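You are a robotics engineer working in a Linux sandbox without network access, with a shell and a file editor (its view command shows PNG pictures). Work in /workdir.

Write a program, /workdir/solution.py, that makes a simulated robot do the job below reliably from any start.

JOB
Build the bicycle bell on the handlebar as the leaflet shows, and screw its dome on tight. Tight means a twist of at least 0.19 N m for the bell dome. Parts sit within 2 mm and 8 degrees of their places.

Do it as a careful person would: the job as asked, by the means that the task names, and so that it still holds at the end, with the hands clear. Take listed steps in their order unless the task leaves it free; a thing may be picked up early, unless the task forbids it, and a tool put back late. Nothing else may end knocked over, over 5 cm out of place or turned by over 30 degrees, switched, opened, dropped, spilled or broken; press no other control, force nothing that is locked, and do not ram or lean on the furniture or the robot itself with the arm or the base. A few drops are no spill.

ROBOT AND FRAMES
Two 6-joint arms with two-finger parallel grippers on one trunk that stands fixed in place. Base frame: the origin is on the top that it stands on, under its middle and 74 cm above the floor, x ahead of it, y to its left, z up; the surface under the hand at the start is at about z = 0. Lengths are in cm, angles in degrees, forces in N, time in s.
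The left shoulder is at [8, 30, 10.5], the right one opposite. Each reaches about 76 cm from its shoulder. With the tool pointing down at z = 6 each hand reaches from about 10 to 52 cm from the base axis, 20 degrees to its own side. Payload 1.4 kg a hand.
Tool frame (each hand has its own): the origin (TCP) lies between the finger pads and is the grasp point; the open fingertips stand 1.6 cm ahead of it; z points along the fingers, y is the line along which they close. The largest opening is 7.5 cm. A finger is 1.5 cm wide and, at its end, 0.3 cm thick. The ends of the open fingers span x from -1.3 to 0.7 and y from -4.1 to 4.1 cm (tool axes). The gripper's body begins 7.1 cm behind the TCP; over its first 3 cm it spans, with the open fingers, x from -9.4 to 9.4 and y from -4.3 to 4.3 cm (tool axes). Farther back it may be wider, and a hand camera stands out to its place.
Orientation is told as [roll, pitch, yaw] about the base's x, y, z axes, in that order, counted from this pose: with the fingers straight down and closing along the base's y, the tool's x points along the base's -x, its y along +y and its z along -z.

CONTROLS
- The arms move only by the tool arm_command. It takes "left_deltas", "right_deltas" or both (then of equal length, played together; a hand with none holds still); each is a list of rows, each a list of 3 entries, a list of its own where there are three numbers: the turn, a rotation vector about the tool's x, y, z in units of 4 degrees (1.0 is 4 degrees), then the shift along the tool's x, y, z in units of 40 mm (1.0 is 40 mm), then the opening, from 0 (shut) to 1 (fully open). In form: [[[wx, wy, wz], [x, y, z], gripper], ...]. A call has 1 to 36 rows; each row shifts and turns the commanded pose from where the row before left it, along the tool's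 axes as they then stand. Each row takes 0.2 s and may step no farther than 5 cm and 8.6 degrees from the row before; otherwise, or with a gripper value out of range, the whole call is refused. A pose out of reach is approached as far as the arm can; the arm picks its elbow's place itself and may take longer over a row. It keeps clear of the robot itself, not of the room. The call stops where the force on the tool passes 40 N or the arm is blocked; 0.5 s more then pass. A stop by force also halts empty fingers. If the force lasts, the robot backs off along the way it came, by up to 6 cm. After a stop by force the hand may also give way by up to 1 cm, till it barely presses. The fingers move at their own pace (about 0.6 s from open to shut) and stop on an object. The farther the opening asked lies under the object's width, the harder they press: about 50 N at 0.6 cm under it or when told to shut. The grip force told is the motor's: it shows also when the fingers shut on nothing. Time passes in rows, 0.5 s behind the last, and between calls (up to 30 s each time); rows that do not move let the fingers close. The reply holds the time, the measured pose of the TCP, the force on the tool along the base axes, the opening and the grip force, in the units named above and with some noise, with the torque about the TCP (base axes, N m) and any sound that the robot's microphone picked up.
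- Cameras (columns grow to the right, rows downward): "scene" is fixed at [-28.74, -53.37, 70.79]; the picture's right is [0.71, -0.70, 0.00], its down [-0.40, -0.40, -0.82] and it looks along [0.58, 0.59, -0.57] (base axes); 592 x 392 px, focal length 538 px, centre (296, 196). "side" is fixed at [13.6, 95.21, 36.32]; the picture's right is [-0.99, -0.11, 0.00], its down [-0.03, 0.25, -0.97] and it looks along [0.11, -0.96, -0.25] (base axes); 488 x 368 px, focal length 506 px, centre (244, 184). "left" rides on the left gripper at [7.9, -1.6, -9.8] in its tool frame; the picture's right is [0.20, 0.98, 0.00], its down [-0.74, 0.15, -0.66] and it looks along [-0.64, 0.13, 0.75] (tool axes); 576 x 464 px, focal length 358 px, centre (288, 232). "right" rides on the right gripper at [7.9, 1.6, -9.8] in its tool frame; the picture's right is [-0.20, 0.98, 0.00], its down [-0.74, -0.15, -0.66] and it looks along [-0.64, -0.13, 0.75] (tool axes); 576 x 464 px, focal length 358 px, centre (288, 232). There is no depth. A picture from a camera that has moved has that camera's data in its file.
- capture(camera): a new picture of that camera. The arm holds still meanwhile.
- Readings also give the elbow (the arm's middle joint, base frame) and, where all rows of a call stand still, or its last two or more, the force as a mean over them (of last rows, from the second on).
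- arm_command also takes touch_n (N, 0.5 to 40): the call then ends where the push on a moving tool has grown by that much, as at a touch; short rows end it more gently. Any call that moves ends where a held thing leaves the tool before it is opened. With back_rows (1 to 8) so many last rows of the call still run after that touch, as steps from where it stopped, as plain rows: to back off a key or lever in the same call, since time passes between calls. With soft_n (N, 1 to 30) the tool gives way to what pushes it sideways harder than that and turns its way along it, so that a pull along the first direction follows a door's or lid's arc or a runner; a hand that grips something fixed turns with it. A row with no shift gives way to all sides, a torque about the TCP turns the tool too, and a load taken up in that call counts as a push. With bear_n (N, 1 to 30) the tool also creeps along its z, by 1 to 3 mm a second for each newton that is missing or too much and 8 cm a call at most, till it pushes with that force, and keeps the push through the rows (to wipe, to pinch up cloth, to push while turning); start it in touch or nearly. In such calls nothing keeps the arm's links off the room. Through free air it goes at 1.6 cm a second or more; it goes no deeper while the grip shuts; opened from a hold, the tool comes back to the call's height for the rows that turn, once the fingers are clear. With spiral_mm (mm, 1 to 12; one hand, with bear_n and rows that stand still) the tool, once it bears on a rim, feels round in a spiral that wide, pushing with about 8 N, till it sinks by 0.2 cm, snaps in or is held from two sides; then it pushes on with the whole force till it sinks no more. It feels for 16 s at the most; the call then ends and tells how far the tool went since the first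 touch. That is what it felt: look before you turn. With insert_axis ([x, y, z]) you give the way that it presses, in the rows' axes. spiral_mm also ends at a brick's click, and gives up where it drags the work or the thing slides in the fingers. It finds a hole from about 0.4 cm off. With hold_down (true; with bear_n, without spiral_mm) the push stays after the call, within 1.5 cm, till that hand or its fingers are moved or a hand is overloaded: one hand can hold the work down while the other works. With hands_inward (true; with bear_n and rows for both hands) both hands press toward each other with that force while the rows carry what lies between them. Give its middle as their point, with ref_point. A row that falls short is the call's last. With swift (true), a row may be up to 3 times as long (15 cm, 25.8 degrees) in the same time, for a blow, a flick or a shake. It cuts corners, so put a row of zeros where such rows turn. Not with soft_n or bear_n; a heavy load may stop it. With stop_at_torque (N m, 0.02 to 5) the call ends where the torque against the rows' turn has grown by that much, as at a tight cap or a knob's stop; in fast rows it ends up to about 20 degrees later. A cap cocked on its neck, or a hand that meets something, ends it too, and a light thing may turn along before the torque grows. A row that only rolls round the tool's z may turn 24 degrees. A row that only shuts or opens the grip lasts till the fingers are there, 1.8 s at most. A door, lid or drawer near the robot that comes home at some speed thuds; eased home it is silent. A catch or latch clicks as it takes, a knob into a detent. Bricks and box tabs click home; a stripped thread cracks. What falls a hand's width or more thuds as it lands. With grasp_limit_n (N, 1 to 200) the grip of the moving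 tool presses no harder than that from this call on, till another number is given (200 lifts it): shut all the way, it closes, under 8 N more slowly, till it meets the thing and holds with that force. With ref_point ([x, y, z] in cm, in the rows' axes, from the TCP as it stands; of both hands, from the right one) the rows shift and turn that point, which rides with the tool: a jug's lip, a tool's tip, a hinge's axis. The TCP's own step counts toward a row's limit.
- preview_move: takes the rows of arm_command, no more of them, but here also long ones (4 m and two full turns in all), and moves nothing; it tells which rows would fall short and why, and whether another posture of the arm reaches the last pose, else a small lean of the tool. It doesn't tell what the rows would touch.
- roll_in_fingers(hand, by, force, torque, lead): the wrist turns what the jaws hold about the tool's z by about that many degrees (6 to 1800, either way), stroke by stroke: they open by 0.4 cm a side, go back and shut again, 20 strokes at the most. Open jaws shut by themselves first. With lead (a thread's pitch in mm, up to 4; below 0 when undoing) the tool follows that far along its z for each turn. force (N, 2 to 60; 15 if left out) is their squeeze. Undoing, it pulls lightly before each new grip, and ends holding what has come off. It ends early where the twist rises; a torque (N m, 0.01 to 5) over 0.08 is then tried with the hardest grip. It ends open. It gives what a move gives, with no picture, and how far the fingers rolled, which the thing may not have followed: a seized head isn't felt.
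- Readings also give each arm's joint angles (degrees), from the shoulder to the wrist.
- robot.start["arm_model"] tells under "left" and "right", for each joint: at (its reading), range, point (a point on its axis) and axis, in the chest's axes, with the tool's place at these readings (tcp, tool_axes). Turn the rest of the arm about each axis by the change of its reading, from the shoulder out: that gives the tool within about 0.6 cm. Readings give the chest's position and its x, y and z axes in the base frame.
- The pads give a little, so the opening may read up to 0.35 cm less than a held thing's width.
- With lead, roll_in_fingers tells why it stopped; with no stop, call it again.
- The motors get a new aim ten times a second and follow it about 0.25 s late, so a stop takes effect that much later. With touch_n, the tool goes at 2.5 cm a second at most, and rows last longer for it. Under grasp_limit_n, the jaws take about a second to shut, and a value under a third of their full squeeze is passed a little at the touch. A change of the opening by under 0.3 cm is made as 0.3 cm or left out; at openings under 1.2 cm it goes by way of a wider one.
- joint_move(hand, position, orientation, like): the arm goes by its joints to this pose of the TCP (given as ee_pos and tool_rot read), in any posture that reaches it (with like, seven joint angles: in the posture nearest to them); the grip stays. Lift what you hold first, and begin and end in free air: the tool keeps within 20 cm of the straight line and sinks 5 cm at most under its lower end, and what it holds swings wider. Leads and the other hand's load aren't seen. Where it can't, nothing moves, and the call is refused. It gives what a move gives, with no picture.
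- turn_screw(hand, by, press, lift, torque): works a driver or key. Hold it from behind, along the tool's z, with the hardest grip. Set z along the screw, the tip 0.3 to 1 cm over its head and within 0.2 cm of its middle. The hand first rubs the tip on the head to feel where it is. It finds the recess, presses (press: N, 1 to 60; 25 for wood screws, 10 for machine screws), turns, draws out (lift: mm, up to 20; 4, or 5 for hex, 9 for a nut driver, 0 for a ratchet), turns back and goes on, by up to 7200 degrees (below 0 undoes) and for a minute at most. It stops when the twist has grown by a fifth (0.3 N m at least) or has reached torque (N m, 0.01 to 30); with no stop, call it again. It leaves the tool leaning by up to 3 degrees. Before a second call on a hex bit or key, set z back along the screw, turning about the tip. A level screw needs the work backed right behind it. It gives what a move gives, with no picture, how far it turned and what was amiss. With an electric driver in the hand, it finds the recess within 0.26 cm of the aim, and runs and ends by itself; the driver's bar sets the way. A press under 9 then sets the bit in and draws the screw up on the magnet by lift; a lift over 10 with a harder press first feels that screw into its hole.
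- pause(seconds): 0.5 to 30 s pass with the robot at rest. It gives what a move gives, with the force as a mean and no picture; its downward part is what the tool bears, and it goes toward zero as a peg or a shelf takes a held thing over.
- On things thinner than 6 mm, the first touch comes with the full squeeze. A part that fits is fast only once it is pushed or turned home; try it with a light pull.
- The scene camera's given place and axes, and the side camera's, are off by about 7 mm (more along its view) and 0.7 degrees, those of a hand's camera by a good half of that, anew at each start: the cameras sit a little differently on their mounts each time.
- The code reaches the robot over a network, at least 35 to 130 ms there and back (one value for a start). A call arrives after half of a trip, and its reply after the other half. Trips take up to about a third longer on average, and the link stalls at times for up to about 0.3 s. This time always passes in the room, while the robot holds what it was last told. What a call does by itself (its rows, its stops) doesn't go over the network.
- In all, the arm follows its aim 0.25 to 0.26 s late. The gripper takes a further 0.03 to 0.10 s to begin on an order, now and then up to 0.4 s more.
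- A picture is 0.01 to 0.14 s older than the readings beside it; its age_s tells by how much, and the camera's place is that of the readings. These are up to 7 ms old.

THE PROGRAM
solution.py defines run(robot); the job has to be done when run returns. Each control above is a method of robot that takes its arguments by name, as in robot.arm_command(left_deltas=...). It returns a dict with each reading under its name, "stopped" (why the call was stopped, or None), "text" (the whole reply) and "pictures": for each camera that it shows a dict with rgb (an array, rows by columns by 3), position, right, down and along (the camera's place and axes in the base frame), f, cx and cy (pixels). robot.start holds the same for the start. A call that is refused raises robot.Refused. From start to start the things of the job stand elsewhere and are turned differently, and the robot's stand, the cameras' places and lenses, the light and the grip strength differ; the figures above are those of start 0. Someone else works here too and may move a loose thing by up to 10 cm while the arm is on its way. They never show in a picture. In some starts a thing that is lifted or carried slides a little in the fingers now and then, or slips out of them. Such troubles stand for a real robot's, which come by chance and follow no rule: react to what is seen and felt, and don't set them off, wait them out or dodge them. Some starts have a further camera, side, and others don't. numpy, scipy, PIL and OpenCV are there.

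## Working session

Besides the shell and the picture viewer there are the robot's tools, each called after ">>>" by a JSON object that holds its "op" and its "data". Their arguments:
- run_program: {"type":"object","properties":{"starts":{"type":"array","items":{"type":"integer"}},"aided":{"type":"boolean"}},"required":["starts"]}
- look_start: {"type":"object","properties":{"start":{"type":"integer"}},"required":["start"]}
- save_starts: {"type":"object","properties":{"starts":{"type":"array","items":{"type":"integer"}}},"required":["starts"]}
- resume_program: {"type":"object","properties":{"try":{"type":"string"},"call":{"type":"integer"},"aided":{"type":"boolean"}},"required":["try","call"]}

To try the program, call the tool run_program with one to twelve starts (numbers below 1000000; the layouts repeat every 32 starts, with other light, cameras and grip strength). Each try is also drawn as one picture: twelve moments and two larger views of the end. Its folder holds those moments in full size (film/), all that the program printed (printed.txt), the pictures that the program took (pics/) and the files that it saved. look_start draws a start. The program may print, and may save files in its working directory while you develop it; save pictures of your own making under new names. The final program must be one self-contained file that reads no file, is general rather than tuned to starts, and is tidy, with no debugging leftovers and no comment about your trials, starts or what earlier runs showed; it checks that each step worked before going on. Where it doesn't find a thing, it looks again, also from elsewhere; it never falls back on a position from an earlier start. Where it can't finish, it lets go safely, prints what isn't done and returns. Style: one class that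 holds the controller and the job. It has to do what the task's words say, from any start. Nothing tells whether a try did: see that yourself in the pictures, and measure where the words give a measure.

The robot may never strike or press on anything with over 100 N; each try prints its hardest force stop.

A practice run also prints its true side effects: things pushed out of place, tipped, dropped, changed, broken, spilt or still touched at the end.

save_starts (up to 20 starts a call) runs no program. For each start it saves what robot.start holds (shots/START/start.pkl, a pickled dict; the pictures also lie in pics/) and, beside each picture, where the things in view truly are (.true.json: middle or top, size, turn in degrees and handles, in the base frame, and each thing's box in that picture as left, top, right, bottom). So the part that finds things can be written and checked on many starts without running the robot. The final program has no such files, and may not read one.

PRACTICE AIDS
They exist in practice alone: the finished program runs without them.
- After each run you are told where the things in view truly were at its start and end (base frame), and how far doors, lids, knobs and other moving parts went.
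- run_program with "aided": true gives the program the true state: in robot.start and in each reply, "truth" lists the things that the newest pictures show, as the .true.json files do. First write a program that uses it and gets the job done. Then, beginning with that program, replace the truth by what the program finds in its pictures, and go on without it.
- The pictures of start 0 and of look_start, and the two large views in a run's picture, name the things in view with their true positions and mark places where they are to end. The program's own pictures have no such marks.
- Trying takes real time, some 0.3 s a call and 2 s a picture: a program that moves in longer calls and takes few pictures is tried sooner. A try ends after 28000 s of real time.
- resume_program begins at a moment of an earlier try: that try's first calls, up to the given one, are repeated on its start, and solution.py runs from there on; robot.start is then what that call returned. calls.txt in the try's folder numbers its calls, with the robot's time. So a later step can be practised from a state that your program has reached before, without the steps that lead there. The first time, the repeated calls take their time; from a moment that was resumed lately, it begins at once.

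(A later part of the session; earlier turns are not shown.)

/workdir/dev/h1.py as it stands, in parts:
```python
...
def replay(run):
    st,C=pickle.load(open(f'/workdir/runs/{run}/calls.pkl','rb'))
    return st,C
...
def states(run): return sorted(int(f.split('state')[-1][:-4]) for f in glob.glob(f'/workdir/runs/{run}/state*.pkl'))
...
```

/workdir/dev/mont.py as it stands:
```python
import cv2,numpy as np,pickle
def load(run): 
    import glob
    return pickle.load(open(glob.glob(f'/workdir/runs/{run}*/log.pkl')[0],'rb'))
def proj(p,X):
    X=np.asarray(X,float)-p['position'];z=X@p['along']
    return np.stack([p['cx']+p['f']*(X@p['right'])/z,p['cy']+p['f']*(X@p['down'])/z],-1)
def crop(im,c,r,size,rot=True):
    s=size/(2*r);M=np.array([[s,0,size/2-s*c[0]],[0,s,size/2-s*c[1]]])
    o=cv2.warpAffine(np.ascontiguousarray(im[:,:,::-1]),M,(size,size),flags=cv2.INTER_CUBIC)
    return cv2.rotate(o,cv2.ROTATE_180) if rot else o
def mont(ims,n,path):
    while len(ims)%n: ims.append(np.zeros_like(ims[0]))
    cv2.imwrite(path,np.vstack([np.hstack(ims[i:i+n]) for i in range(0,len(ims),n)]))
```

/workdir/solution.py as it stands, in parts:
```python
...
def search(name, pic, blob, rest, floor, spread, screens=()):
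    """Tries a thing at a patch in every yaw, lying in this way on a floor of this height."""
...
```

```bash
cd /workdir/dev; sed -n 481,971p p5_job.py
```

```text
        return found.match > .4 * LOOKS[held.name].match

    def close_in(self, name):
        """Brings an open hand over a part, following it if it isn't where it was. Returns the leg of its way."""
        for _ in range(6):
            leg, before = self.plan(name), self.places[name]
            self.arms[leg.hand].opening = min(leg.width + SLACK, WIDEST)
            self.go(leg.hand, shifted(before @ leg.taking, Z * HOVER))
            pic = self.look(leg.hand)
            for fixed in ('board', 'bell'):
                if fixed in self.places and clearance(before[None, :3, 3], [(SHAPES[fixed], self.places[fixed])], 6) < 6:
                    self.anchor(fixed, pic, [.05, .05, .7, .5, .5, .1])
            found = measure(SHAPES[name], pic, before, [1, 1, 10, 1, 1, .1], [8, 8, 10, 1, 1, .4],
                            self.placed(name, 'board'))
            self.say('hover', name, found.note, found.share, gap(found.T, before))  # dbg
            self.robot.show(pic, [(name, found.T)], 'hover')  # dbg
            others = [rest for rest in LOOKS[name].rests if angle(lying(name, rest)[2, :3], found.T[2, :3]) > 20]
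            if found.match < .8 * LOOKS[name].match:
                if not self.spot(name, pic):
                    raise Trouble(f'the {name} is no longer where it was')
            elif not self.spot(name, pic, others, merit(found) + .03):
                self.places[name] = self.grounded(name, found.T)
                self.correct(pic, pose(shift=found.T[:3, 3]), pose(shift=self.places[name][:3, 3]))
                miss = gap(self.places[name], before)
                room = self.room(leg.hand, self.places[name] @ leg.taking, leg.width + SLACK, name)
                if norm(miss[:3]) < 10 and norm(miss[3:]) < 1.5 and room > -.1:
                    return leg
        raise Trouble(f'the {name} could not be measured')

    def feel_height(self, hand, tool):
        """Learns the hand's true height by touching the nearest flat and free spot with the open fingertips."""
        arm, points = self.arms[hand], hull_points(self.width(hand))
        lowest = min(carry(tool, points), key=lambda point: point[2])
        asides = np.mgrid[-4:4.1:.5, -4:4.1:.5, 0:1].reshape(3, -1).T
        shifts = np.concatenate([asides + Z * (level - lowest[2]) for level in (0, BOARD_TOP)])
        ground = [(self.fixtures, np.eye(4)), *self.placed('bell', 'leaflet', *PARTS)]
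        shifts = shifts[(clearance((lowest + shifts - Z * .5)[:, None], ground) < -.45)
                        & (inverse(arm, shifted(tool, shifts * [1, 1, 0] + Z * HOVER))[1] > 2)]
        for shift in shifts[norm(shifts, axis=1).argsort()]:
            touch, over = shifted(tool, shift), shifted(tool, shift * [1, 1, 0] + Z * HOVER)
            way = between(over, shifted(touch, Z * .5), .5)
            if shift[2] > -2.5 and self.room(hand, way[-1], self.width(hand), enough=1.2) > .2 and \
                    self.room(hand, way, self.width(hand), enough=1.2).min() > .2:
                self.follow(hand, np.r_[between(self.tool(hand), over, 1.), between(over, shifted(touch, Z * .8), .6)])
                error = -self.lower(hand, touch, .9)
                self.say('touch', shift, error, 'drift', twist(arm.drift))  # dbg
                arm.drift = shifted(arm.drift, Z * error * (abs(error) < .8))
                if norm(shift[:2]):
                    self.follow(hand, np.r_[between(self.tool(hand), over, .7), between(over, shifted(tool, Z * HOVER), 1.)])
                return
        self.say('no touch')  # dbg

    def pinch(self, hand, width):
        """Shuts the fingers, and tells whether they have met something of this width."""
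        self.grip(hand, max(width - .9, 0))
        self.say('grip', self.width(hand), self.reading[hand + '_finger_force'])  # dbg
        return abs(self.width(hand) + .15 - width) < .3

    def take(self, name, leg):
        """Comes down round a part and shuts the fingers on it."""
        hand, tool = leg.hand, self.places[name] @ leg.taking
        self.move(hand, shifted(tool, Z * .6))
        if self.lower(hand, tool) > .3:
            raise Trouble(f'a finger has come down on something by the {name}')
        if not self.pinch(hand, leg.width):
            raise Trouble(f'the fingers missed the {name}')
        off = twist(inv(self.tool(hand)) @ tool) * [0, 1, 0, 1, 0, 1]
        self.say('off', off)  # dbg
        self.arms[hand].held = NS(name=name, width=self.width(hand), T=pose(off[:3], off[3:]) @ inv(leg.grasp))
        del self.places[name]

    def pick(self, name):
        """Takes a part up, and returns the leg of its way that the grasp is meant for."""
        leg = self.close_in(name)
        hand, before = leg.hand, self.places[name]
        self.feel_height(hand, before @ leg.taking)
        self.move(hand, shifted(before @ leg.taking, Z * 1.3), .5)
        pic = self.look(hand)
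        found = measure(in_hand(SHAPES[name]), pic, before, [.5, .5, 5, .5, .5, .01], [8, 8, 5, .5, .5, .02],
                        self.placed(name, 'board'))
        self.say('close', name, found.note[:2], found.share, gap(found.T, before))  # dbg
        self.robot.show(pic, [(name, found.T)], 'close'); self.say('true', self.robot.true(name, found.T, pic))  # dbg
        if found.match < .7 * LOOKS[name].match:
            raise Trouble(f'the {name} is not between the fingers')
        self.places[name] = found.T
        self.take(name, leg)
        self.move(hand, shifted(self.tool(hand), Z * HOVER), .7)
        return leg

    def find_again(self, name):
        """Looks for a part that is missing, first where it was last known to be."""
        bell, last = self.places['bell'], self.last_known[:3, 3]
        if norm(last[:2] - bell[:2, 3]) < 5 and last[2] > TABLE_TO_FLOOR - 1:
            self.places[name] = bell @ PARTS[name].seat
            if self.view_part(name):
                return
            del self.places[name]
        self.find([name], .02 + np.exp(-norm((self.table - last)[:, :2], axis=1) / 7))
        if name not in self.places:
            raise Failure(f'the {name} is nowhere to be seen')

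    def let_go(self, hand):
        arm = self.arms[hand]
        self.places[arm.held.name], arm.held = self.tool(hand) @ arm.held.T, None
        self.grip(hand, self.width(hand) + .15 + RELEASE)
        self.move(hand, shifted(self.tool(hand), Z * HOVER), .7)

    def put_down(self, hand, place):
        """Lays the held part at this place on the table."""
        held = self.arms[hand].held
        goal = place @ inv(held.T)
        self.go(hand, shifted(goal, Z * HOVER))
        self.check_hold(self.look(hand))
        if self.can_hold(hand, place):
            goal = place @ inv(held.T)
        goal = shifted(goal, -Z * carry(goal @ held.T, SHAPES[held.name].corners)[:, 2].min())
        self.move(hand, shifted(goal, Z * .8))
        self.lower(hand, goal, 1.)
        self.let_go(hand)
        self.places[held.name] = self.grounded(held.name, self.places[held.name])

    def view_partner(self, hand):
        """Corrects the hand's place by a picture of the other hand and of the part that it holds."""
        pic, other = self.look(hand), partner(hand)
        held, tool, fingers = self.arms[other].held, self.tool(other), finger_shape(self.width(other))
        body, place = in_hand(SHAPES[held.name]), tool @ held.T
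        found = max((fit(fingers, T, pic, [.7, .7, .7, .4, .4, .4], reaches, [(body, place)], tool)
                     for T in (tool, slide(fingers, tool, pic, 24, [(body, place)])[1])
                     for reaches in (WIDE, (18, 13) + WIDE)), key=lambda found: found.match)
        self.say('partner', found.match, found.share, gap(found.T, tool))  # dbg
        if found.match > .35:
            self.correct(pic, found.T, tool)
        found = measure(body, pic, place, [1, 1, 1, .1, .1, .1], [3, 3, 3, .3, .3, .3], [(fingers, tool)])
        self.say('offered', found.note[:2], found.share, gap(found.T, place))  # dbg
        self.robot.show(pic, [(held.name, found.T), (fingers, tool)], 'offered')  # dbg
        if found.match > .7 * LOOKS[held.name].match:
            self.correct(pic, found.T, place)

    def hand_over(self, giver):
        """Passes the held part to the other hand, which lays it down upright."""
        taker, held = partner(giver), self.arms[giver].held
        self.check_hold(self.look(giver))
        place, grasp, width = self.meeting(giver)
        self.go(giver, place @ inv(held.T))
        self.check_hold(self.look(giver))
        place = self.tool(giver) @ held.T
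        self.arms[taker].opening = min(width + SLACK, WIDEST)
        self.travel(taker, backed(place @ grasp, APART))
        for back in (HOVER, 1.8):
            self.settle(taker, backed(place @ grasp, back), .1, 2)
            self.view_partner(taker)
        self.robot.snapshot(self)  # dbg
        for back in (0, -.3):
            self.settle(taker, backed(place @ grasp, back), .1, 3)
            self.robot.capture(camera=taker)  # dbg
            if self.pinch(taker, width):
                break
            self.grip(taker, width + SLACK)
        else:
            raise Trouble(f'the other hand missed the {held.name}')
        self.arms[taker].held = NS(name=held.name, width=self.width(taker), T=inv(self.tool(taker)) @ self.tool(giver) @ held.T)
        self.arms[giver].held = None
        self.grip(giver, held.width + .15 + RELEASE)
        self.move(giver, backed(self.tool(giver), APART), .7)
        self.put_down(taker, self.resting_place(taker))

    def miss(self, hand, goal):
        """The step that takes the held part to a pose on the bell, in the bell's frame."""
        return gap(goal, inv(self.places['bell']) @ self.tool(hand) @ self.arms[hand].held.T)

    def view_bell(self, hand):
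        """Corrects the hand's place by a picture of the bell, and the hold on a part with it."""
        pic = self.look(hand)
        if not self.anchor('bell', pic, [.5, .5, 1, .5, .5, .5]):
            raise Trouble('the base of the bell is not to be seen')
        if self.arms[hand].held and not self.check_hold(pic):
            raise Trouble(f'the {self.arms[hand].held.name} is not to be seen in the fingers')
        return pic

    def line_up(self, hand, seat, height, within):
        """Brings the held part over its seat by sight, its underside at this height over the bell's floor."""
        held, over = self.arms[hand].held, shifted(seat, Z * (height - seat[2, 3]))
        for _ in range(4):
            if not self.can_hold(hand, self.places['bell'] @ seat):
                raise Trouble(f'the {held.name} has turned too far in the fingers')
            self.settle(hand, self.places['bell'] @ over @ inv(held.T), within * .7)
            self.view_bell(hand)
            miss = self.miss(hand, over)
            self.say('line up', height, miss)  # dbg
            if norm(miss[3:5]) < within and norm(miss[:3]) < 2:
                return
        if norm(miss[3:5]) > within + .25 or norm(miss[:3]) > 5:
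            raise Trouble(f'the {held.name} could not be lined up')

    def on_pin(self, hand, seat):
        """Tells whether the held part has gone onto its pin.

        If it stands on the pin's top instead, its height there tells how far off its distance from the camera is.
        """
        pic, held = self.view_bell(hand), self.arms[hand].held
        miss, length = self.miss(hand, seat), PARTS[held.name].entry - seat[2, 3]
        sunk = length + miss[5]
        self.say('home?', miss)  # dbg
        if sunk > min(length / 2, .42):
            return miss[5] < .4 and norm(miss[3:5]) < .35
        ray = (pic.tool @ held.T - pic.T)[:3, 3]
        held.T = inv(pic.tool) @ shifted(pic.tool @ held.T, ray * np.clip(sunk, -.5, .5) / ray[2])
        return False

    def seat(self, hand, seat, fasten):
        """Brings the held part onto its pin, again and again till fasten tells that it is on."""
        held, bell = self.arms[hand].held, self.places['bell']
        over, wide = PARTS[held.name].entry + .45, shifted(seat, .4 * unit(seat[:3, 3] * [1, 1, 0]))
        self.go(hand, bell @ shifted(wide, Z * HOVER) @ inv(held.T))
        self.line_up(hand, wide, POST_TOP + .6, .2)
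        self.move(hand, bell @ shifted(wide, Z * (over + .15 - seat[2, 3])) @ inv(held.T), .5)
        for aside in (0, 0, .1, -.1, 0, .17, -.17):  # along the tool's x, of which its camera tells least
            aim = shifted(seat, aside * (seat @ inv(held.T))[:3, 0] * [1, 1, 0])
            self.line_up(hand, aim, over, .07)
            self.robot.snapshot(self)  # dbg
            self.lower(hand, bell @ aim @ inv(held.T), .5)
            if fasten():
                return
            self.move(hand, shifted(self.tool(hand), Z * (self.miss(hand, seat)[5] + over + .3 - seat[2, 3])), .5)
        raise Trouble(f'the {held.name} would not go on')

    def inspect(self, name, pic):
        """Measures how a part sits on its pin. Returns its turn and its height from the seat, or None if unseen."""
        part = PARTS[name]
        seats = self.places['bell'] @ part.seat @ pose(np.outer(part.alike, Z))
        seat = seats[norm(gap(seats, self.places[name])[:, :3], axis=1).argmin()]
        yaws = range(-80, 81, 20) if name in TURNING else (0,)
        starts = [shifted(seat, Z * height) @ pose(Z * yaw)
                  for height in np.arange(0, part.entry - part.seat[2, 3], .4) for yaw in yaws]
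        found = max((fit(in_hand(SHAPES[name]), T, pic, [2, 2, 10, .02, .02, .15], WIDE[1:], self.placed(name))
                     for T in starts), key=lambda found: found.match * min(found.share, .2))
        off = gap(found.T, seat)
        self.say('inspect', name, found.match, found.share, off)  # dbg
        self.robot.show(pic, [(name, found.T), ('bell', self.places['bell'])], 'seated')  # dbg
        if found.match > .7 * LOOKS[name].match and found.share > .15 and norm(off[3:5]) < .2:
            self.places[name] = nudged(seat, off * [0, 0, name in TURNING, 0, 0, off[5] > .15])
            return NS(seat=seat, turn=off[2] * (name in TURNING), height=off[5])

    def view_part(self, name):
        """Inspects a part on the bell from where the hand is, and else from the places that show it best."""
        pic = self.look(self.active)
        found = self.anchor('bell', pic, [.5, .5, 1, .5, .5, .5]) and self.inspect(name, pic)
        if found:
            return found
        views, body = [], SHAPES[name]
        for hand, arm in self.arms.items():
            tools = pose(np.outer(range(0, 360, 30), Z), self.places[name][:3, 3] * [1, 1, 0] + Z * 14) @ DOWN
            for tool in tools[inverse(arm, tools)[1] > 3]:
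                arm.lens.T = tool @ arm.mount
                share = edges(body, self.places[name], arm.lens, [(OPEN_HAND, tool), *self.placed(name)]).share
                views.append((share * (self.room(hand, tool, WIDEST) > 1), hand, tool))
        for _, hand, tool in sorted(views, key=lambda view: -view[0])[:3]:
            self.arms[hand].opening = WIDEST
            self.go(hand, tool)
            found = self.inspect(name, self.view_bell(hand))
            if found:
                return found

    def take_seated(self, name, hand, taking, width):
        """Takes hold of a part that is on its pin."""
        tool = self.places[name] @ taking
        self.arms[hand].opening = width + NEAR
        self.go(hand, shifted(tool, Z * HOVER))
        for height in (HOVER, 1.5):
            self.settle(hand, shifted(tool, Z * height), .08)
            self.view_bell(hand)
        self.take(name, NS(hand=hand, taking=taking, grasp=taking, width=width))

    def reseat(self, name, seat):
        """Turns a part that is on its pin to its place, and lets it down."""
        part, here = PARTS[name], self.places[name]
        effort = np.array([self.efforts(hand, name, np.array([here, seat]), (0, NEAR)).max(0) for hand in HANDS])
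        h, spin, g = np.unravel_index(effort.argmin(), effort.shape)
        hand, taking = HANDS[h], pose(Z * part.alike[spin]) @ part.grasps.tools[g]
        self.say('reseat', name, hand, effort.min(), twist(here @ taking @ inv(DOWN)), part.grasps.widths[g])  # dbg
        if effort.min() > 30:
            raise Trouble(f'there is no room to set the {name} right')
        self.take_seated(name, hand, taking, part.grasps.widths[g])
        held, level = self.arms[hand].held, shifted(seat, Z * (here - seat)[2, 3])
        try:
            self.follow(hand, between(here, level, 1., 3.) @ inv(held.T))
            self.lower(hand, seat @ inv(held.T))
        finally:
            self.let_go(hand)

    def set_right(self, name):
        """Makes sure that a part sits down on its seat and points the right way."""
        for _ in range(4):
            found = self.view_part(name)
            if not found:
                raise Trouble(f'the {name} is not on its pin')
            if abs(found.turn) < 3.5 and found.height < .17:
                return True
            self.reseat(name, found.seat)
        raise Trouble(f'the {name} does not stay in its place')

    def fit_on(self, leg):
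        """Puts the held part on its pin and leaves it there."""
        seat = inv(self.places['bell']) @ leg.goal
        self.seat(leg.hand, seat, lambda: self.on_pin(leg.hand, seat))
        self.let_go(leg.hand)
        self.robot.snapshot(self)  # dbg

    # -- screwing

    def stroke(self, hand):
        """The hand's poses on the dome, clockwise, over the longest arc that it can turn."""
        arm, dome = self.arms[hand], PARTS['dome']
        tools = self.places['bell'] @ pose(np.outer(range(360, -360, -7), Z)) @ dome.seat @ dome.grasps.tools[0]
        spare = np.minimum(inverse(arm, tools)[1], inverse(arm, shifted(tools, Z * HOVER))[1])
        free = (spare > 4) & (self.room(hand, tools, 2 * DOME_RADIUS + NEAR, *PARTS) > 0)
        return max(np.split(tools, np.flatnonzero(~free)), key=len)[1:]

    def round_post(self, hand, turns):
        """The tool's poses when it is turned clockwise about the post by these angles."""
        bell = self.places['bell']
        return bell @ pose(np.outer(turns, -Z)) @ inv(bell) @ self.tool(hand)

    def is_fast(self, hand):
        """Tries with a light pull whether the held part is fast."""
        low = self.tool(hand)[2, 3]
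        for count in range(1, 12):
            self.move(hand, shifted(self.tool(hand), Z * .25))
            if self.tool(hand)[2, 3] > low + .4:
                return False
            if self.reading[hand + '_force'][2] < -5:
                break
        self.say('fast', count, self.tool(hand)[2, 3] - low, self.reading[hand + '_force'][2])  # dbg
        self.move(hand, shifted(self.tool(hand), -Z * .15 * count))
        return True

    def start_thread(self, hand, stroke):
        """Turns the dome a little while pressing it on the post; tells whether the thread took."""
        self.stay(hand, 2, bear_n=7)
        self.follow(hand, self.round_post(hand, 7 * np.arange(1, min(len(stroke), 15))), bear_n=7, stop_at_torque=.3)
        self.say('start', self.miss(hand, PARTS['dome'].seat)[3:], self.reading[hand + '_force'], self.reading[hand + '_wrist_torque'])  # dbg
        return self.is_fast(hand)

    def along(self, hand, stroke):
        """How far along the stroke the hand is."""
        return norm(gap(stroke, self.tool(hand))[:, :3], axis=1).argmin()

    def grip_anew(self, hand, stroke):
        self.grip(hand, 2 * DOME_RADIUS + NEAR)
        self.follow(hand, np.r_[between(self.tool(hand), stroke[self.along(hand, stroke)], 1.),
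                                stroke[self.along(hand, stroke)::-1]])
        self.settle(hand, stroke[0], .12, 2)
        self.grip(hand, 0, grasp_limit_n=25)
        if abs(self.width(hand) + .15 - 2 * DOME_RADIUS) > .4:
            raise Trouble('the fingers missed the dome')

    def tighten(self, hand):
        """Turns on in small steps till the twist is well over what is asked."""
        twists = [0]
        while len(twists) < 30 and np.mean(twists[-2:]) < 2 * TIGHT:
            self.follow(hand, self.round_post(hand, [1.5] * 4))
            twists.append(self.reading[hand + '_wrist_torque'][2])
        self.say('twists', np.array(twists))  # dbg
        return np.mean(twists[-2:]) >= 2 * TIGHT

    def set_dome_on(self, hand):
        """Sets the held dome on the post, and starts its thread."""
        stroke = self.stroke(hand)
        seat = inv(self.places['bell']) @ stroke[0] @ inv(PARTS['dome'].grasps.tools[0])
        self.seat(hand, seat, lambda: self.start_thread(hand, stroke))

    def retake_dome(self):
        """Takes hold of the dome on the post, and makes sure that its thread has taken. Returns the hand."""
        hand = max(HANDS, key=lambda hand: len(self.stroke(hand)))
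        stroke = self.stroke(hand)
        self.take_seated('dome', hand, inv(self.places['dome']) @ stroke[0], 2 * DOME_RADIUS)
        if not self.start_thread(hand, stroke):
            raise Trouble('the dome is not on its thread')
        return hand

    def screw_tight(self, hand):
        """Screws the started dome down, stroke by stroke, and leaves it."""
        self.arms[hand].held, self.places['dome'] = None, self.places['bell'] @ PARTS['dome'].seat
        self.robot.snapshot(self)  # dbg
        stroke = self.stroke(hand)
        turned = 7 * self.along(hand, stroke)
        while turned < 6 * 360:
            self.grip_anew(hand, stroke)
            stopped = self.follow(hand, stroke[1:], stop_at_torque=.18)
            turned += 7 * max(self.along(hand, stroke), 10)
            self.say('stroke', turned, self.reading[hand + '_force'], self.reading[hand + '_wrist_torque'])  # dbg
            if stopped:
                self.grip_anew(hand, stroke)
                if self.tighten(hand):
                    self.grip(hand, 2 * DOME_RADIUS + NEAR)
                    self.move(hand, shifted(self.tool(hand), Z * HOVER), .7)
                    return True
        raise Trouble('the dome does not get tight')

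    # -- the job

    def is_on_pin(self, name):
        off = gap(self.places[name], self.places['bell'] @ PARTS[name].seat)
        return norm(off[3:5]) < .3 and abs(off[5]) < PARTS[name].entry and self.places[name][2, 2] > .95

    def advance(self, name):
        """Takes a part one leg nearer to its seat, and tells whether it is now in place."""
        try:
            self.robot.snapshot(self)  # dbg
            if name not in self.places:
                self.find_again(name)
            if self.is_on_pin(name):
                return self.screw_tight(self.retake_dome()) if name == 'dome' else self.set_right(name)
            leg = self.pick(name)
            if leg.hands_over:
                self.hand_over(leg.hand)
            elif not leg.seats:
                self.put_down(leg.hand, leg.goal)
            elif name == 'dome':
                self.set_dome_on(leg.hand)
                return self.screw_tight(leg.hand)
            else:
                self.fit_on(leg)
                return self.set_right(name)
        except Trouble:
            self.last_known = self.places.pop(name, self.tool(self.active))
            raise

    def free_hands(self):
        """Draws the hands out of the work, and lays down what one of them still holds."""
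        for hand, arm in sorted(self.arms.items(), key=lambda item: bool(item[1].held)):
            if arm.held and abs(self.width(hand) - arm.held.width) > .3:
                arm.held = None
            if not arm.parked:
                if not arm.held:
                    self.grip(hand, self.width(hand) + .15 + RELEASE)
                tool = self.tool(hand)
                up = self.raised(hand, tool, min(tool[2, 3] + HOVER, 14))[0]
                self.move(hand, backed(tool, HOVER) if self.arms[partner(hand)].held else up, .7)
            if arm.held:
                self.put_down(hand, self.resting_place(hand))

    def persist(self, tries, step, *arguments):
        """Repeats a step till it tells that it is through; after a trouble the hands are freed first."""
        troubled = False
        for _ in range(tries):
            try:
                if troubled:
                    self.free_hands()
                    troubled = False
                if step(*arguments):
                    return True
            except Trouble as trouble:
                self.say('TROUBLE', trouble)  # dbg
                troubled = True
        return False

    def assemble(self):
        if not self.places:  # dbg
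            for hand in HANDS:  # dedent
                self.move(hand, shifted(self.tool(hand), [-10, 0, 3]), 3)  # dedent
            if not self.persist(2, self.survey):  # dedent
                raise Failure('the base of the bell was not found')  # dedent
        for name in list(PARTS)[len(self.seated):]:
            if not self.persist(12, self.advance, name):
                raise Failure(f'the {name} could not be put on')
            self.seated.append(name)
            if name in ('bridge', 'dome') and not self.persist(2, self.set_right, 'lever'):
                print(f'After the {name}, the lever may not point the right way.')
                self.persist(2, self.withdraw)

    def withdraw(self):
        self.free_hands()
        for hand in sorted(HANDS, key=lambda hand: hand != self.active):
            self.park(hand)
        return True

    def build(self):
        try:
            self.assemble()
        except (Failure, Trouble) as failure:
            print(f'Stopped: {failure}. Not done: {", ".join(name for name in PARTS if name not in self.seated)}.')
        self.persist(3, self.withdraw)



def run(robot):
    robot = __import__('logged').Logged(robot, globals())  # dbg
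    try:  # dbg
        BellBuilder(robot).build()  # dedent
    finally: robot.save()  # dbg
```

```bash
cd /workdir/dev; cat build.py logged.py res.sh shw.py crops.py calls.py h1.py ed.py py par.sh t12.py
```

```text
import sys,glob
src=''.join(open(f).read() for f in sorted(glob.glob('/workdir/dev/p[0-9]_*.py')))
if len(sys.argv)>1: src+='\n\n'+open(sys.argv[1]).read()
open('/workdir/solution.py','w').write(src);print(len(src.split('\n')),'lines')
import pickle,time,cv2,numpy as np
from types import SimpleNamespace as NS
from mont import mont
from geo import overlay
class Logged:
    """dev wrapper: keeps every capture with the reading before it"""
    def __init__(s,r,G=None): s.r=r;s.start=r.start;s.last=r.start;s.log=[];s.Refused=r.Refused;s.tag='';s.truth=None;s.n=0;s.G=G;s.ims=[];s.calls=[]
    def __getattr__(s,name):
        def call(**kw):
            out=getattr(s.r,name)(**kw);s.n+=1
            s.calls.append((name,kw,{k:v for k,v in out.items()}))
            if name=='capture':
                s.truth=out.get('truth');s.rgb=out['pictures'][kw['camera']]['rgb']
            elif name!='preview_move':
                s.last=out;notes=[l for l in out['text'].split('\n') if l.split(':')[0] not in out and l.strip()]
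                if notes or out['stopped']: s.say(f'   [{s.n} {name}]','STOP' if 'torque grew' not in str(out['stopped']) else '',out['stopped'],notes)
            return out
        return call
    def say(s,*a):
        print(*a,file=open('log.txt','a'))
        if a[1] in ('TROUBLE','STOP'): print(*a)
    def show(s,pic,things,label):
        G=s.G;placed=[(G['SHAPES'][n] if isinstance(n,str) else n,T) for n,T in things];pts=[]
        for i,(m,T) in enumerate(placed):
            pts.append((G['edges'](m,T,pic,placed[:i]+placed[i+1:],stride=3).pixels,(0,255,0) if i==0 else (255,0,255)))
        c=G['carry'](things[0][1],placed[0][0].corners).mean(0)
        im=overlay(NS(rgb=((s.rgb/255.)**.7*255).astype(np.uint8)),pts,300,centre=G['project'](pic,c),r=3.8*pic.f/np.linalg.norm(c-pic.T[:3,3]))
        cv2.putText(im,f'{s.n} {label} {things[0][0]}',(3,14),0,.5,(0,255,255));s.ims.append(im)
    def snapshot(s,b): pickle.dump({k:v for k,v in vars(b).items() if k!='robot'},open(f'state{s.n}.pkl','wb'))
    def save(s):
        pickle.dump((s.start,s.calls),open('calls.pkl','wb'))
        for k in range(0,len(s.ims),24): mont(s.ims[k:k+24],6,f'show{k//24}.png')

def resumed(robot,G,path):
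    r=Logged(robot,G);r.n=int(path.split('state')[-1][:-4]);b=object.__new__(G['BellBuilder']);vars(b).update(pickle.load(open(path,'rb')));b.robot=r
    return b
def _true(s,name,T,pic):
    """aided: (true middle - estimated middle) and the free-depth fit's change of height"""
    G=s.G
    if not s.truth: return ''
    t=[t for t in s.truth if t['name']==dict(lever='thumb lever',dome='bell dome').get(name,name)]
    if not t: return 'unseen'
    t=t[0];c=G['carry'](T,G['SHAPES'][name].corners)
    f=G['fit'](G['in_hand'](G['SHAPES'][name]),T,pic,[3,8,5,1,.3,1],(5,4,3,2,1.5,1.5,1.5),[],None,pic.tool[:3,:3])
    return f"TRUE dz {(np.mean(t['foot_top_z'])+t['centre'][2])/2-(c[:,2].min()+c[:,2].max())/2:.2f} free {f.T[2,3]-T[2,3]:.2f} tilt {t['tilt']}"
Logged.true=_true
# sh res.sh 020_start59 252 -> build a resuming solution, print the call to resume from
sed "s/RUN/$1/;s/NUM/$2/" e_res.py > /tmp/e_res.py; python build.py /tmp/e_res.py; head -$2 ../runs/$1/calls.txt | grep -v capture | tail -1
# python shw.py RUN first last [cols] : overlay tiles by index
import sys,cv2,numpy as np,glob
T=[]
for f in sorted(glob.glob(f'/workdir/runs/{sys.argv[1]}/show*.png'),key=lambda f:int(f.split('show')[-1][:-4])):
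    im=cv2.imread(f);T+=[im[r:r+300,c:c+300] for r in range(0,im.shape[0],300) for c in range(0,im.shape[1],300)]
T=T[int(sys.argv[2]):int(sys.argv[3])];n=int(sys.argv[4]) if len(sys.argv)>4 else 6
T+=[0*T[0]]*(-len(T)%n)
cv2.imwrite('/tmp/a.png',np.vstack([np.hstack(T[i:i+n]) for i in range(0,len(T),n)]))
# python crops.py RUN:call[,call..] ... : enlarged crops round the fingertips
import sys,pickle,numpy as np,cv2
from mont import mont
ims=[]
for a in sys.argv[1:]:
    run,ns=a.split(':');st,C=pickle.load(open(f'/workdir/runs/{run}/calls.pkl','rb'))
    off=int(open(f'/workdir/runs/{run}/calls.txt').read().strip().split('\n')[-1].split()[0])-len(C)
    for n in map(int,ns.split(',')):
        _,kw,o=C[n-1-off];h=kw['camera'];rgb=o['pictures'][h]['rgb'];cx=288;cy=200
        im=((rgb/255.)**.7*255).astype(np.uint8)[cy-110:cy+90,cx-100:cx+100][::-1,::-1,::-1]
        im=cv2.resize(im,(450,450),interpolation=cv2.INTER_CUBIC);cv2.putText(im,f'{run[-2:]} #{n}',(3,14),0,.5,(0,255,255));ims.append(im)
ims+=[0*ims[0]]*(-len(ims)%4)
cv2.imwrite('/tmp/a.png',np.vstack([np.hstack(ims[i:i+4]) for i in range(0,len(ims),4)]))
import pickle,sys,numpy as np,glob
np.set_printoptions(linewidth=220,suppress=True,precision=2)
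st,C=pickle.load(open(glob.glob(f'/workdir/runs/{sys.argv[1]}*/calls.pkl')[0],'rb'))
for i in range(int(sys.argv[2]),min(int(sys.argv[3]),len(C))+1):
    n,kw,o=C[i-1]
    if n=='capture': print(i,n,kw['camera']);continue
    h=kw.get('hand') or ('left' if 'left_deltas' in kw else 'right');r=kw.get(h+'_deltas',[[[0]*3,[0]*3,0]])
    print(i,n[:4],h[0],len(r),np.sum([x[1] for x in r],0)*4,{k:v for k,v in kw.items() if 'deltas' not in k and k!='insert_axis'},o['time_s'],np.array(o[h+'_ee_pos']),np.array(o[h+'_tool_rot']),'F',np.array(o[h+'_force']),'T',np.array(o[h+'_wrist_torque']),o[h+'_gripper_width'],o[h+'_finger_force'],o['stopped'] or '')
# free-depth scatter of holds in logged runs
from lib import *
import os
def replay(run):
    st,C=pickle.load(open(f'/workdir/runs/{run}/calls.pkl','rb'))
    return st,C
def builder(run,n):
    b=object.__new__(BellBuilder);vars(b).update(pickle.load(open(f'/workdir/runs/{run}/state{n}.pkl','rb')));return b
def states(run): return sorted(int(f.split('state')[-1][:-4]) for f in glob.glob(f'/workdir/runs/{run}/state*.pkl'))
def pic_at(b,C,n):
    _,kw,o=C[n-1];h=kw['camera'];k=n-1
    while C[k][0] in('capture','preview_move'): k-=1
    b.reading=C[k][2];b.robot=NS(capture=lambda camera:o,show=lambda *a:None,say=lambda *a:None);p=b.look(h);p.rgb=o['pictures'][h]['rgb'];return p
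"""edit helpers: meth(name,text) replaces/adds a method in p5, sub(file,old,new)"""
import re,glob
def path(k): return glob.glob(f'/workdir/dev/p{k}_*.py')[0]
def sub(k,old,new,count=1):
    s=open(path(k)).read();assert old in s,('missing',old);open(path(k),'w').write(s.replace(old,new) if count==0 else s.replace(old,new,count))
def span(s,name,ind):
    m=re.search(rf'^{ind}def {name}\(',s,re.M)
    if not m: return None
    n=re.search(rf'\n\n+(?={ind}(def |# -- )|\S)',s[m.start():])
    return m.start(),m.start()+(n.start() if n else len(s)-m.start())
def meth(text,after=None,k=5):
    text=text.strip('\n');ind=text[:len(text)-len(text.lstrip())];name=re.search(r'def (\w+)',text).group(1)
    s=open(path(k)).read();sp=span(s,name,ind)
    if sp: s=s[:sp[0]]+text+s[sp[1]:]
    else: e=span(s,after,ind)[1];s=s[:e]+('\n\n' if ind else '\n\n\n')+text+s[e:]
    open(path(k),'w').write(s)
def drop(name,k=5,ind='    '):
    s=open(path(k)).read();a,b=span(s,name,ind);open(path(k),'w').write(s[:a].rstrip('\n')+s[b:])
#!/bin/sh
PYTHONPATH=/workdir/dev:$PYTHONPATH exec python "$@"
export OMP_NUM_THREADS=1 OPENBLAS_NUM_THREADS=1; (python $1 0 $2 $3 > o0.txt 2>&1 & python $1 1 $2 $3 > o1.txt 2>&1; wait); cat o0.txt o1.txt
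from t8 import *
for r in RUNS[int(sys.argv[1])::2]:
    if len(sys.argv)>2 and str(num(r)) not in sys.argv[2].split(','): continue
    b,P=cal(r);b.places=pickle.load(open(f'cal/places{num(r)}.pkl','rb'));out=f'{num(r):2d} '
    for a in b.arms.values(): a.drift=np.eye(4)
    def say(*a):
        global out
        out+=f"| {a[1][:2]} {a[2][0]}{'H' if a[4]==0 else '*' if a[4]>1 else ' '} {a[6]:.1f}={a[8]:.1f}+{a[9]:.1f} w{a[15]:.1f}"
    b.say=say;t=time.time()
    for n in PARTS:
        if n not in b.places: b.places[n]=b.places['bell']@PARTS[n].seat;continue
        try: b.plan(n)
        except Trouble as e: out+=f'| {n} NONE'
        b.places[n]=b.places['bell']@PARTS[n].seat
    print(out,f'{time.time()-t:.0f}s')
```

```bash
cd /workdir; cut -c1-260 runs/032_start55/log.txt | sed -n 1,140p
```

```text
  25.5 #15 tight route [-0.53 -0.53 -0.53 -0.53 -0.86 -3.09]
  32.1 #16 tight route [-0.69 -0.69 -0.69 -0.69 -0.85 -3.35]
  52.8 #28    rests lever [0.43 0.59 0.3  0.35] 0.0
  52.8 #28 spotted lever 0.75 0.62 [88.11 27.68 41.68 33.25 -2.85  0.73]
  52.8 #28    rests striker [0.56 0.28 0.42 0.37] 0.0
  52.8 #28 spotted striker 0.58 0.92 [   0.97    1.51 -126.82   38.11  -12.02    0.06]
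  52.8 #28    rests dome [0.06 0.04] 0.0
  52.8 #28    rests gear [0.77 0.69 0.45 0.56] 0.0
  52.8 #28 spotted gear 0.77 1.0 [ 0.27 -0.16  1.55 22.05 10.19  1.6 ]
  52.8 #28    rests bridge [0.9  0.56] 0.0
  52.8 #28 spotted bridge 0.9 1.0 [-1.23 -0.65 94.68 16.79  2.18  2.09]
  52.8 #28    rests dome [0.02 0.04] 0.0
  52.8 #28    rests dome [0.06 0.09] 0.0
  52.8 #28    rests dome [0.1  0.07] 0.0
  52.8 #28    rests dome [0.1  0.07 0.12 0.03] 0.0
  52.8 #28    rests dome [0.22 0.11] 0.0
  52.8 #28    rests dome [0.22 0.11 0.02 0.04] 0.0
  52.8 #28    rests dome [0.05 0.04] 0.0
  52.8 #28    rests dome [0.05 0.04 0.05 0.04] 0.0
  52.8 #28    rests dome [0.05 0.04 0.05 0.04 0.04 0.06] 0.0
  52.8 #28    rests dome [0.05 0.04 0.05 0.04 0.04 0.06 0.01 0.05] 0.0
  52.8 #28    rests dome [0.02 0.01] 0.0
  52.8 #28    rests dome [0.02 0.01 0.03 0.09] 0.0
  52.8 #28    rests dome [0.1  0.09] 0.0
  52.8 #28    rests dome [0.1  0.09 0.05 0.06] 0.0
  52.8 #28    rests dome [0.13 0.12] 0.0
  52.8 #28    rests dome [0.13 0.12 0.12 0.1 ] 0.0
  52.8 #28    rests dome [0.13 0.12 0.12 0.1  0.07 0.09] 0.0
  63.1 #30    rests dome [0.38 0.33] 0.0
  63.1 #30 spotted dome 0.41 0.86 [  4.93   0.63   8.79  34.57 -31.44  -0.5 ]
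  63.1 #30 plan lever right stop 0 total 5.18 efforts 0.11 0.11 pick [  1.89  -0.8  -45.9   35.26  -0.88   2.6 ] put [  1.89  -0.8  -45.9   35.26  -0.88   2.6 ] w 0.59
  73.7 #32 anchor bell 0.46 0.79 [ 0.04  0.01  0.22 -0.02  0.12 -0.17]
  73.7 #32 hover lever [ 0.41  0.44  3.42 -4.3   2.85 -0.03 -0.01  0.03] 0.96 [ 0.25 -0.58 -9.11  0.51 -0.28  0.01]
  73.7 #32    rests lever [0.27 0.23 0.11] 0.43
  83.7 #41 lower bears [-0.02 -0.01 -0.03  0.04 -0.04  0.58] 0.34 4.1
  84.4 #42 touch [ 0.5  -1.   -0.16] 0.58 drift [-0.04 -0.01 -0.22  0.09 -0.01 -0.66]
  88.0 #45 close lever [0.42 0.43] 0.75 [ 0.04  0.23  0.85  0.14 -0.39  0.  ]
  88.0 #45 true TRUE dz 0.29 free 0.41 tilt 90
  89.9 #47 lower bears [-0.62  0.24  0.21  0.05 -0.19 -1.17] 0.22 4.7
  90.8 #48 TROUBLE a finger has come down on something by the lever
  97.9 #52    rests lever [0.3  0.44 0.27 0.22] 0.0
 104.5 #54    rests lever [0.24 0.45 0.27 0.36] 0.0
 133.4 #66    rests lever [0.14 0.59 0.24 0.21] 0.0
 133.4 #66 spotted lever 0.63 0.87 [84.95 26.13 19.92 33.16 -2.25  1.18]
 133.4 #66 plan lever left stop 0 total 5.34 efforts 0.27 0.27 pick [-13.86  -6.09 -59.39  35.95  -1.4    2.79] put [-13.86  -6.09 -59.39  35.95  -1.4    2.79] w 0.59
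 148.6 #69 anchor bell 0.55 0.89 [-0.04  0.   -0.27 -0.02  0.03  0.14]
 148.6 #69 hover lever [ 0.68  0.69 -0.13  0.31 -0.29 -0.01  0.02  0.04] 0.92 [ 0.01  0.25 -1.43  0.06 -0.23  0.05]
 148.6 #69    rests lever [0.43 0.29 0.21] 0.68
 157.3 #76 lower bears [ 0.49  0.57  0.08 -0.03  0.03  0.04] 0.49 4.0
 158.2 #77 touch [ 0.5  -1.   -0.96] 0.04 drift [ 0.04 -0.    0.27 -0.06 -0.17 -0.16]
 161.7 #80 close lever [0.64 0.64] 0.92 [-0.02  0.03  0.24  0.21 -0.03  0.  ]
 161.7 #80 true TRUE dz 0.15 free 0.14 tilt 90
 167.6 #87 lower free [-0.32 -0.06  0.16  0.03  0.05  0.02]
 168.6 #88 grip 0.49 56.4
 168.6 #88 off [ 0.   -0.04 -0.    0.08 -0.   -0.01]
 170.2 #90 hold lever [0.66 0.67] [ 0.14  0.96 -0.79 -0.05 -0.04 -0.  ] TRUE dz 0.19 free 0.14 tilt 90
 170.2 #90 meeting 111 2.72 [27.56  3.09 10.44] ('left', array([-0.1, -0.7, -0.7]), array([ 0.3,  0.7, -0.7])) ('right', array([ 0.4,  0.7, -0.6]), array([ 0.8, -0.6, -0.2])) 0.89
 174.1 #92 hold lever [0.63 0.63] [ 0.06 -0.58  0.82  0.03 -0.01  0.  ] TRUE dz -0.07 free 0.01 tilt 59
 174.1 #92 tight route [-2.06 -2.06 -2.06 -2.06 -0.91 -2.56]
 182.2 #95 partner 0.48 0.95 [ 0.41  0.48 -0.24 -0.18 -0.42  0.09]
 182.2 #95 offered [0.3 0.6] 0.85 [ 1.77  0.84  2.8   0.1   1.12 -0.28]
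 185.0 #98 partner 0.49 0.97 [-0.38 -1.22 -2.87 -0.14 -0.91  0.29]
 185.0 #98 offered [0.39 0.49] 0.79 [-0.1   0.31  2.41 -0.02  0.81 -0.17]
 189.2 #103 grip 0.8 55.6
 200.6 #108 hold lever [0.06 0.06] [ 0.01  0.35  4.58 -0.13  0.03 -0.  ] TRUE dz 0.42 free 0.42 tilt 3
 200.6 #108 moved? 0.55 [-2.79  1.72 21.53 -0.05 -0.52 -0.69]
 205.0 #112 lower bears [-0.18  0.03 -0.08 -0.02 -0.03 -0.47] 0.42 4.0
 208.4 #115 plan lever right stop 1 total 0.54 efforts 0.09 0.45 pick [-0.   -0.   38.23 19.21 -7.97  1.98] put [  0.     0.   -77.75  28.67 -16.58   9.28] w 0.89
 213.2 #117 hover lever [ 0.77  0.77  0.92 -0.28  0.13 -0.01 -0.    0.03] 0.94 [ 0.35 -0.33 -2.06 -0.14  0.27  0.08]
 213.2 #117    rests lever [0.26 0.29 0.28] 0.78
 220.6 #123 lower bears [-0.09 -0.11  0.18 -0.03 -0.04 -0.2 ] 0.18 3.9
 221.4 #124 touch [ 0.    0.   -0.38] -0.2 drift [ 0.    0.    0.    0.    0.   -0.08]
 222.8 #126 close lever [0.65 0.67] 0.79 [ 0.26  0.36  0.62 -0.21 -0.02 -0.  ]
 222.8 #126 true TRUE dz 0.04 free -0.22 tilt 0
 227.9 #132 lower free [-0.14  0.16 -0.21 -0.   -0.02  0.02]
 228.9 #133 grip 0.72 56.0
 228.9 #133 off [-0.   -0.09  0.   -0.03  0.   -0.09]
 235.9 #137 anchor bell 0.48 0.6 [-0.37 -0.2   0.36  0.13  0.06 -0.17]
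 235.9 #137 hold lever [0.38 0.41] [-0.2   1.32  0.37 -0.05  0.02  0.  ] TRUE dz -0.16 free -0.55 tilt 0
 235.9 #137 moved? 0.56 [ 2.85 -6.33  3.59 -0.44 -0.06  0.56]
 235.9 #137 line up 3.3 [ 6.61 -1.7   3.77  0.19  0.49  0.28]
 238.0 #139 anchor bell 0.52 0.64 [ 0.    0.33 -0.59  0.01  0.04  0.04]
 238.0 #139 hold lever [0.55 0.56] [ 0.15  0.04  0.64  0.03  0.02 -0.  ] TRUE dz 0.39 free 0.09 tilt 7
 238.0 #139 line up 3.3 [0.25 0.09 0.43 0.06 0.18 0.07]
 242.9 #145 anchor bell 0.57 0.57 [ 0.02 -0.04  0.07  0.02 -0.01  0.07]
 242.9 #145 hold lever [0.54 0.56] [ 0.05  0.41  0.83  0.01  0.   -0.  ] TRUE dz 0.39 free 0.12 tilt 7
 242.9 #145 line up 1.68 [-0.5  -0.01  1.12 -0.1   0.03 -0.09]
 246.6 #150 anchor bell 0.48 0.57 [-0.02  0.1   0.25 -0.06  0.09  0.01]
 246.6 #150 hold lever [0.55 0.56] [ 0.04  0.14  0.24 -0.   -0.01 -0.  ] TRUE dz 0.46 free 0.13 tilt 6
 246.6 #150 line up 1.68 [0.17 0.06 0.09 0.02 0.05 0.02]
 251.8 #156 lower bears [-0.02  0.31 -0.09 -0.01 -0.06 -0.71] 0.37 3.9
 252.7 #158 anchor bell 0.56 0.58 [-0.1  -0.15 -0.06 -0.04  0.02 -0.01]
 252.7 #158 hold lever [0.55 0.54] [-0.07  0.13  0.64  0.01 -0.   -0.  ] TRUE dz 0.37 free 0.12 tilt 6
 252.7 #158 home? [-0.25  0.02  0.48 -0.02 -0.02 -0.76]
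 255.8 #161 anchor bell 0.56 0.61 [ 0.16  0.14 -0.04  0.08 -0.09 -0.03]
 255.8 #161 inspect lever 0.0 0.83 [ 0.51 -1.06 78.93 -0.   -0.01  0.59]
 261.1 #163 anchor bell 0.52 0.91 [-0.39 -0.01 -0.14  0.    0.16 -0.05]
 261.1 #163 inspect lever 0.01 1.0 [ 0.52 -0.47 61.82 -0.   -0.    0.73]
 264.4 #165 anchor bell 0.45 0.86 [-0.16  0.22  0.02 -0.03  0.11  0.03]
 264.4 #165 inspect lever 0.0 1.0 [-2.13  2.85 -3.21  0.01  0.01  1.43]
 267.7 #167 anchor bell 0.47 0.87 [-0.1   0.59  0.02 -0.01  0.06  0.05]
 267.7 #167 inspect lever 0.0 1.0 [-0.49 -0.7  63.36 -0.01  0.    0.7 ]
 267.7 #167 TROUBLE the lever is not on its pin
 270.5 #170 anchor bell 0.51 0.92 [ 0.06 -0.17  0.02 -0.01 -0.01 -0.02]
 270.5 #170 inspect lever 0.0 1.0 [-0.51 -0.66 63.54 -0.01  0.    0.72]
 274.9 #172 anchor bell 0.53 0.96 [-0.27  0.1  -0.51  0.01  0.   -0.03]
 274.9 #172 inspect lever 0.01 1.0 [ 0.06 -0.09 21.42 -0.    0.    1.16]
 278.2 #174 anchor bell 0.49 0.92 [-0.15  0.01 -0.07 -0.02  0.14  0.01]
 278.2 #174 inspect lever 0.0 1.0 [-0.01  1.3  -6.04  0.01 -0.01  1.45]
 282.3 #176 anchor bell 0.53 0.76 [-0.34 -0.1  -0.44  0.1   0.08 -0.05]
 282.3 #176 inspect lever 0.01 0.69 [-0.34 -0.37 44.07 -0.    0.   -0.1 ]
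 286.7 #178    rests lever [0.43 0.33 0.26 0.68] 0.0
 286.7 #178 spotted lever 0.68 1.0 [-173.43   35.65  -22.24   19.85  -13.65    0.97]
 286.7 #178 plan lever right stop 0 total 5.25 efforts 0.19 0.19 pick [ -2.58   1.62 161.13  22.34 -14.43   2.  ] put [ -2.58   1.62 161.13  22.34 -14.43   2.  ] w 1.68
 297.6 #180 hover lever [ 0.54  0.55  1.91 -1.8  -0.1   0.08 -0.04  0.15] 1.0 [-0.01 -0.86 -0.46  0.18 -0.23  0.13]
 297.6 #180    rests lever [0.37 0.23 0.29] 0.57
 304.7 #186 lower bears [ 0.    0.16  0.22 -0.07 -0.08  0.13] 0.25 3.7
 305.4 #187 touch [ 0.    0.   -0.36] 0.13 drift [ 0.    0.    0.    0.    0.   -0.13]
 306.8 #189 close lever [0.6 0.6] 1.0 [ 0.03 -0.06  0.78 -0.14  0.04  0.  ]
 306.8 #189 true TRUE dz -0.41 free 0.05 tilt 167
 311.1 #194 lower free [ 0.31 -0.29 -0.18  0.07 -0.03 -0.01]
 312.1 #195 grip 1.6 44.7
 312.1 #195 off [ 0.    0.18  0.    0.05 -0.    0.02]
 313.7 #197 hold lever [0.45 0.45] [-0.04  0.42  0.33 -0.09 -0.01  0.  ] TRUE dz -0.41 free -0.27 tilt 167
 313.7 #197 meeting 6 4.97 [32.54  0.87 18.62] ('right', array([-0.2,  0.9, -0.4]), array([-0.7,  0.2,  0.7])) ('left', array([ 0.1, -1. ,  0. ]), array([-0.6, -0.1, -0.8])) 0.89
 322.1 #199 hold lever [0.54 0.55] [ 0.02  0.06  0.24  0.05 -0.01 -0.  ] TRUE dz -0.16 free -0.03 tilt 106
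 329.4 #203 partner 0.59 0.84 [ 0.25 -0.36  2.65  0.28 -0.25  0.31]
 329.4 #203 offered [0.64 0.68] 0.94 [-0.08  0.54 -1.13  0.11 -0.05 -0.45]
 331.1 #205 partner 0.59 0.75 [ 0.08 -0.4   0.83 -0.04  0.1   0.03]
 331.1 #205 offered [0.59 0.6 ] 0.91 [-0.52  0.44 -0.45  0.02 -0.1  -0.03]
 333.7 #208 grip 0.72 55.8
 340.9 #211 tight route [-3.25 -3.2  -2.79 -1.4  -0.52 -2.08]
   [212 arm_command] STOP stopped in row 7 (left hand): the held thing left the tool; the commanded pose is now the measured one []
 343.0 #212 TROUBLE stopped in row 7 (left hand): the held thing left the tool; the commanded pose is now the measured one
 361.8 #222    rests lever [0.83 0.42 0.42 0.54] 0.0
 361.8 #222 spotted lever 0.83 1.0 [ 0.12  0.18 98.66 24.41 25.91  0.2 ]
 361.8 #222 plan lever left stop 6 total 1.71 efforts 0.08 0.1 pick [-0.    0.    4.66 24.74 28.75  2.3 ] put [ 0.    0.   26.   18.34 -5.87  2.3 ] w 0.59
 369.4 #224 hover lever [ 0.73  0.74 -0.46 -0.05 -0.22  0.03 -0.   -0.06] 1.0 [-0.33  0.03 -0.47 -0.21 -0.2  -0.08]
 369.4 #224    rests lever [0.35 0.21 0.35] 0.76
 376.6 #230 lower bears [ 0.08  0.1   0.05 -0.03  0.05 -0.14] 0.15 4.9
```

```bash
cd /workdir/dev; cat > build.py <<'EOF'
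import sys,glob,re
src=''.join(open(f).read() for f in sorted(glob.glob('/workdir/dev/p[0-9]_*.py')))
if sys.argv[1:]==['--final']:
    out=[]
    for l in src.split('\n'):
        if l.endswith('# dbg'): continue
        if l.endswith('  # dedent'): l=l[4:-len('  # dedent')]
        out.append(l)
    src=re.sub(r'\n{4,}','\n\n\n','\n'.join(out)).rstrip('\n')+'\n'
    compile(src,'s','exec')
    for i,l in enumerate(src.split('\n')):
        if len(l)>120: print('long',i+1,l)
        if re.search(r'self\.say|robot\.(show|true|snapshot)|\.note\b',l): print('LEFT',i+1,l)
elif len(sys.argv)>1: src+='\n\n'+open(sys.argv[1]).read()
open('/workdir/solution.py','w').write(src);print(len(src.split('\n')),'lines')
EOF
python build.py --final; python build.py; cat lib.py; cat > /tmp/v.py <<'EOF'
from h1 import *
run='032_start55';st,C=replay(run);print(states(run))
EOF
./py /tmp/v.py; python crops.py 032_start55:126,137,139,145,273,356,425,445
```

```text
long 589     return clearance(carry(tools, points), placed, enough, np.interp(TIP - points[:, 2], (0, 1, 3, 8), (0, .2, .25, .7)))
long 1128                 if fixed in self.places and clearance(before[None, :3, 3], [(SHAPES[fixed], self.places[fixed])], 6) < 6:
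long 1163                     self.follow(hand, np.r_[between(self.tool(hand), over, .7), between(over, shifted(tool, Z * HOVER), 1.)])
long 1265         self.arms[taker].held = NS(name=held.name, width=self.width(taker), T=inv(self.tool(taker)) @ self.tool(giver) @ held.T)
1577 lines
1623 lines
import sys,pickle,glob,time
sys.path.insert(0,'/workdir/dev')
for _f in sorted(glob.glob('/workdir/dev/p[0-9]_*.py')): exec(compile(open(_f).read(),_f,'exec'))
from mont import load,mont
from geo import overlay
from truth import truth,start
np.set_printoptions(linewidth=200,suppress=True,precision=2)
[30, 50, 98, 115, 150, 160, 169, 205, 214, 250, 281, 306, 330, 342, 377, 404, 434, 450, 465, 484, 500, 501, 527, 542, 543, 565, 615, 627, 629, 669, 687, 688, 732, 749]
```

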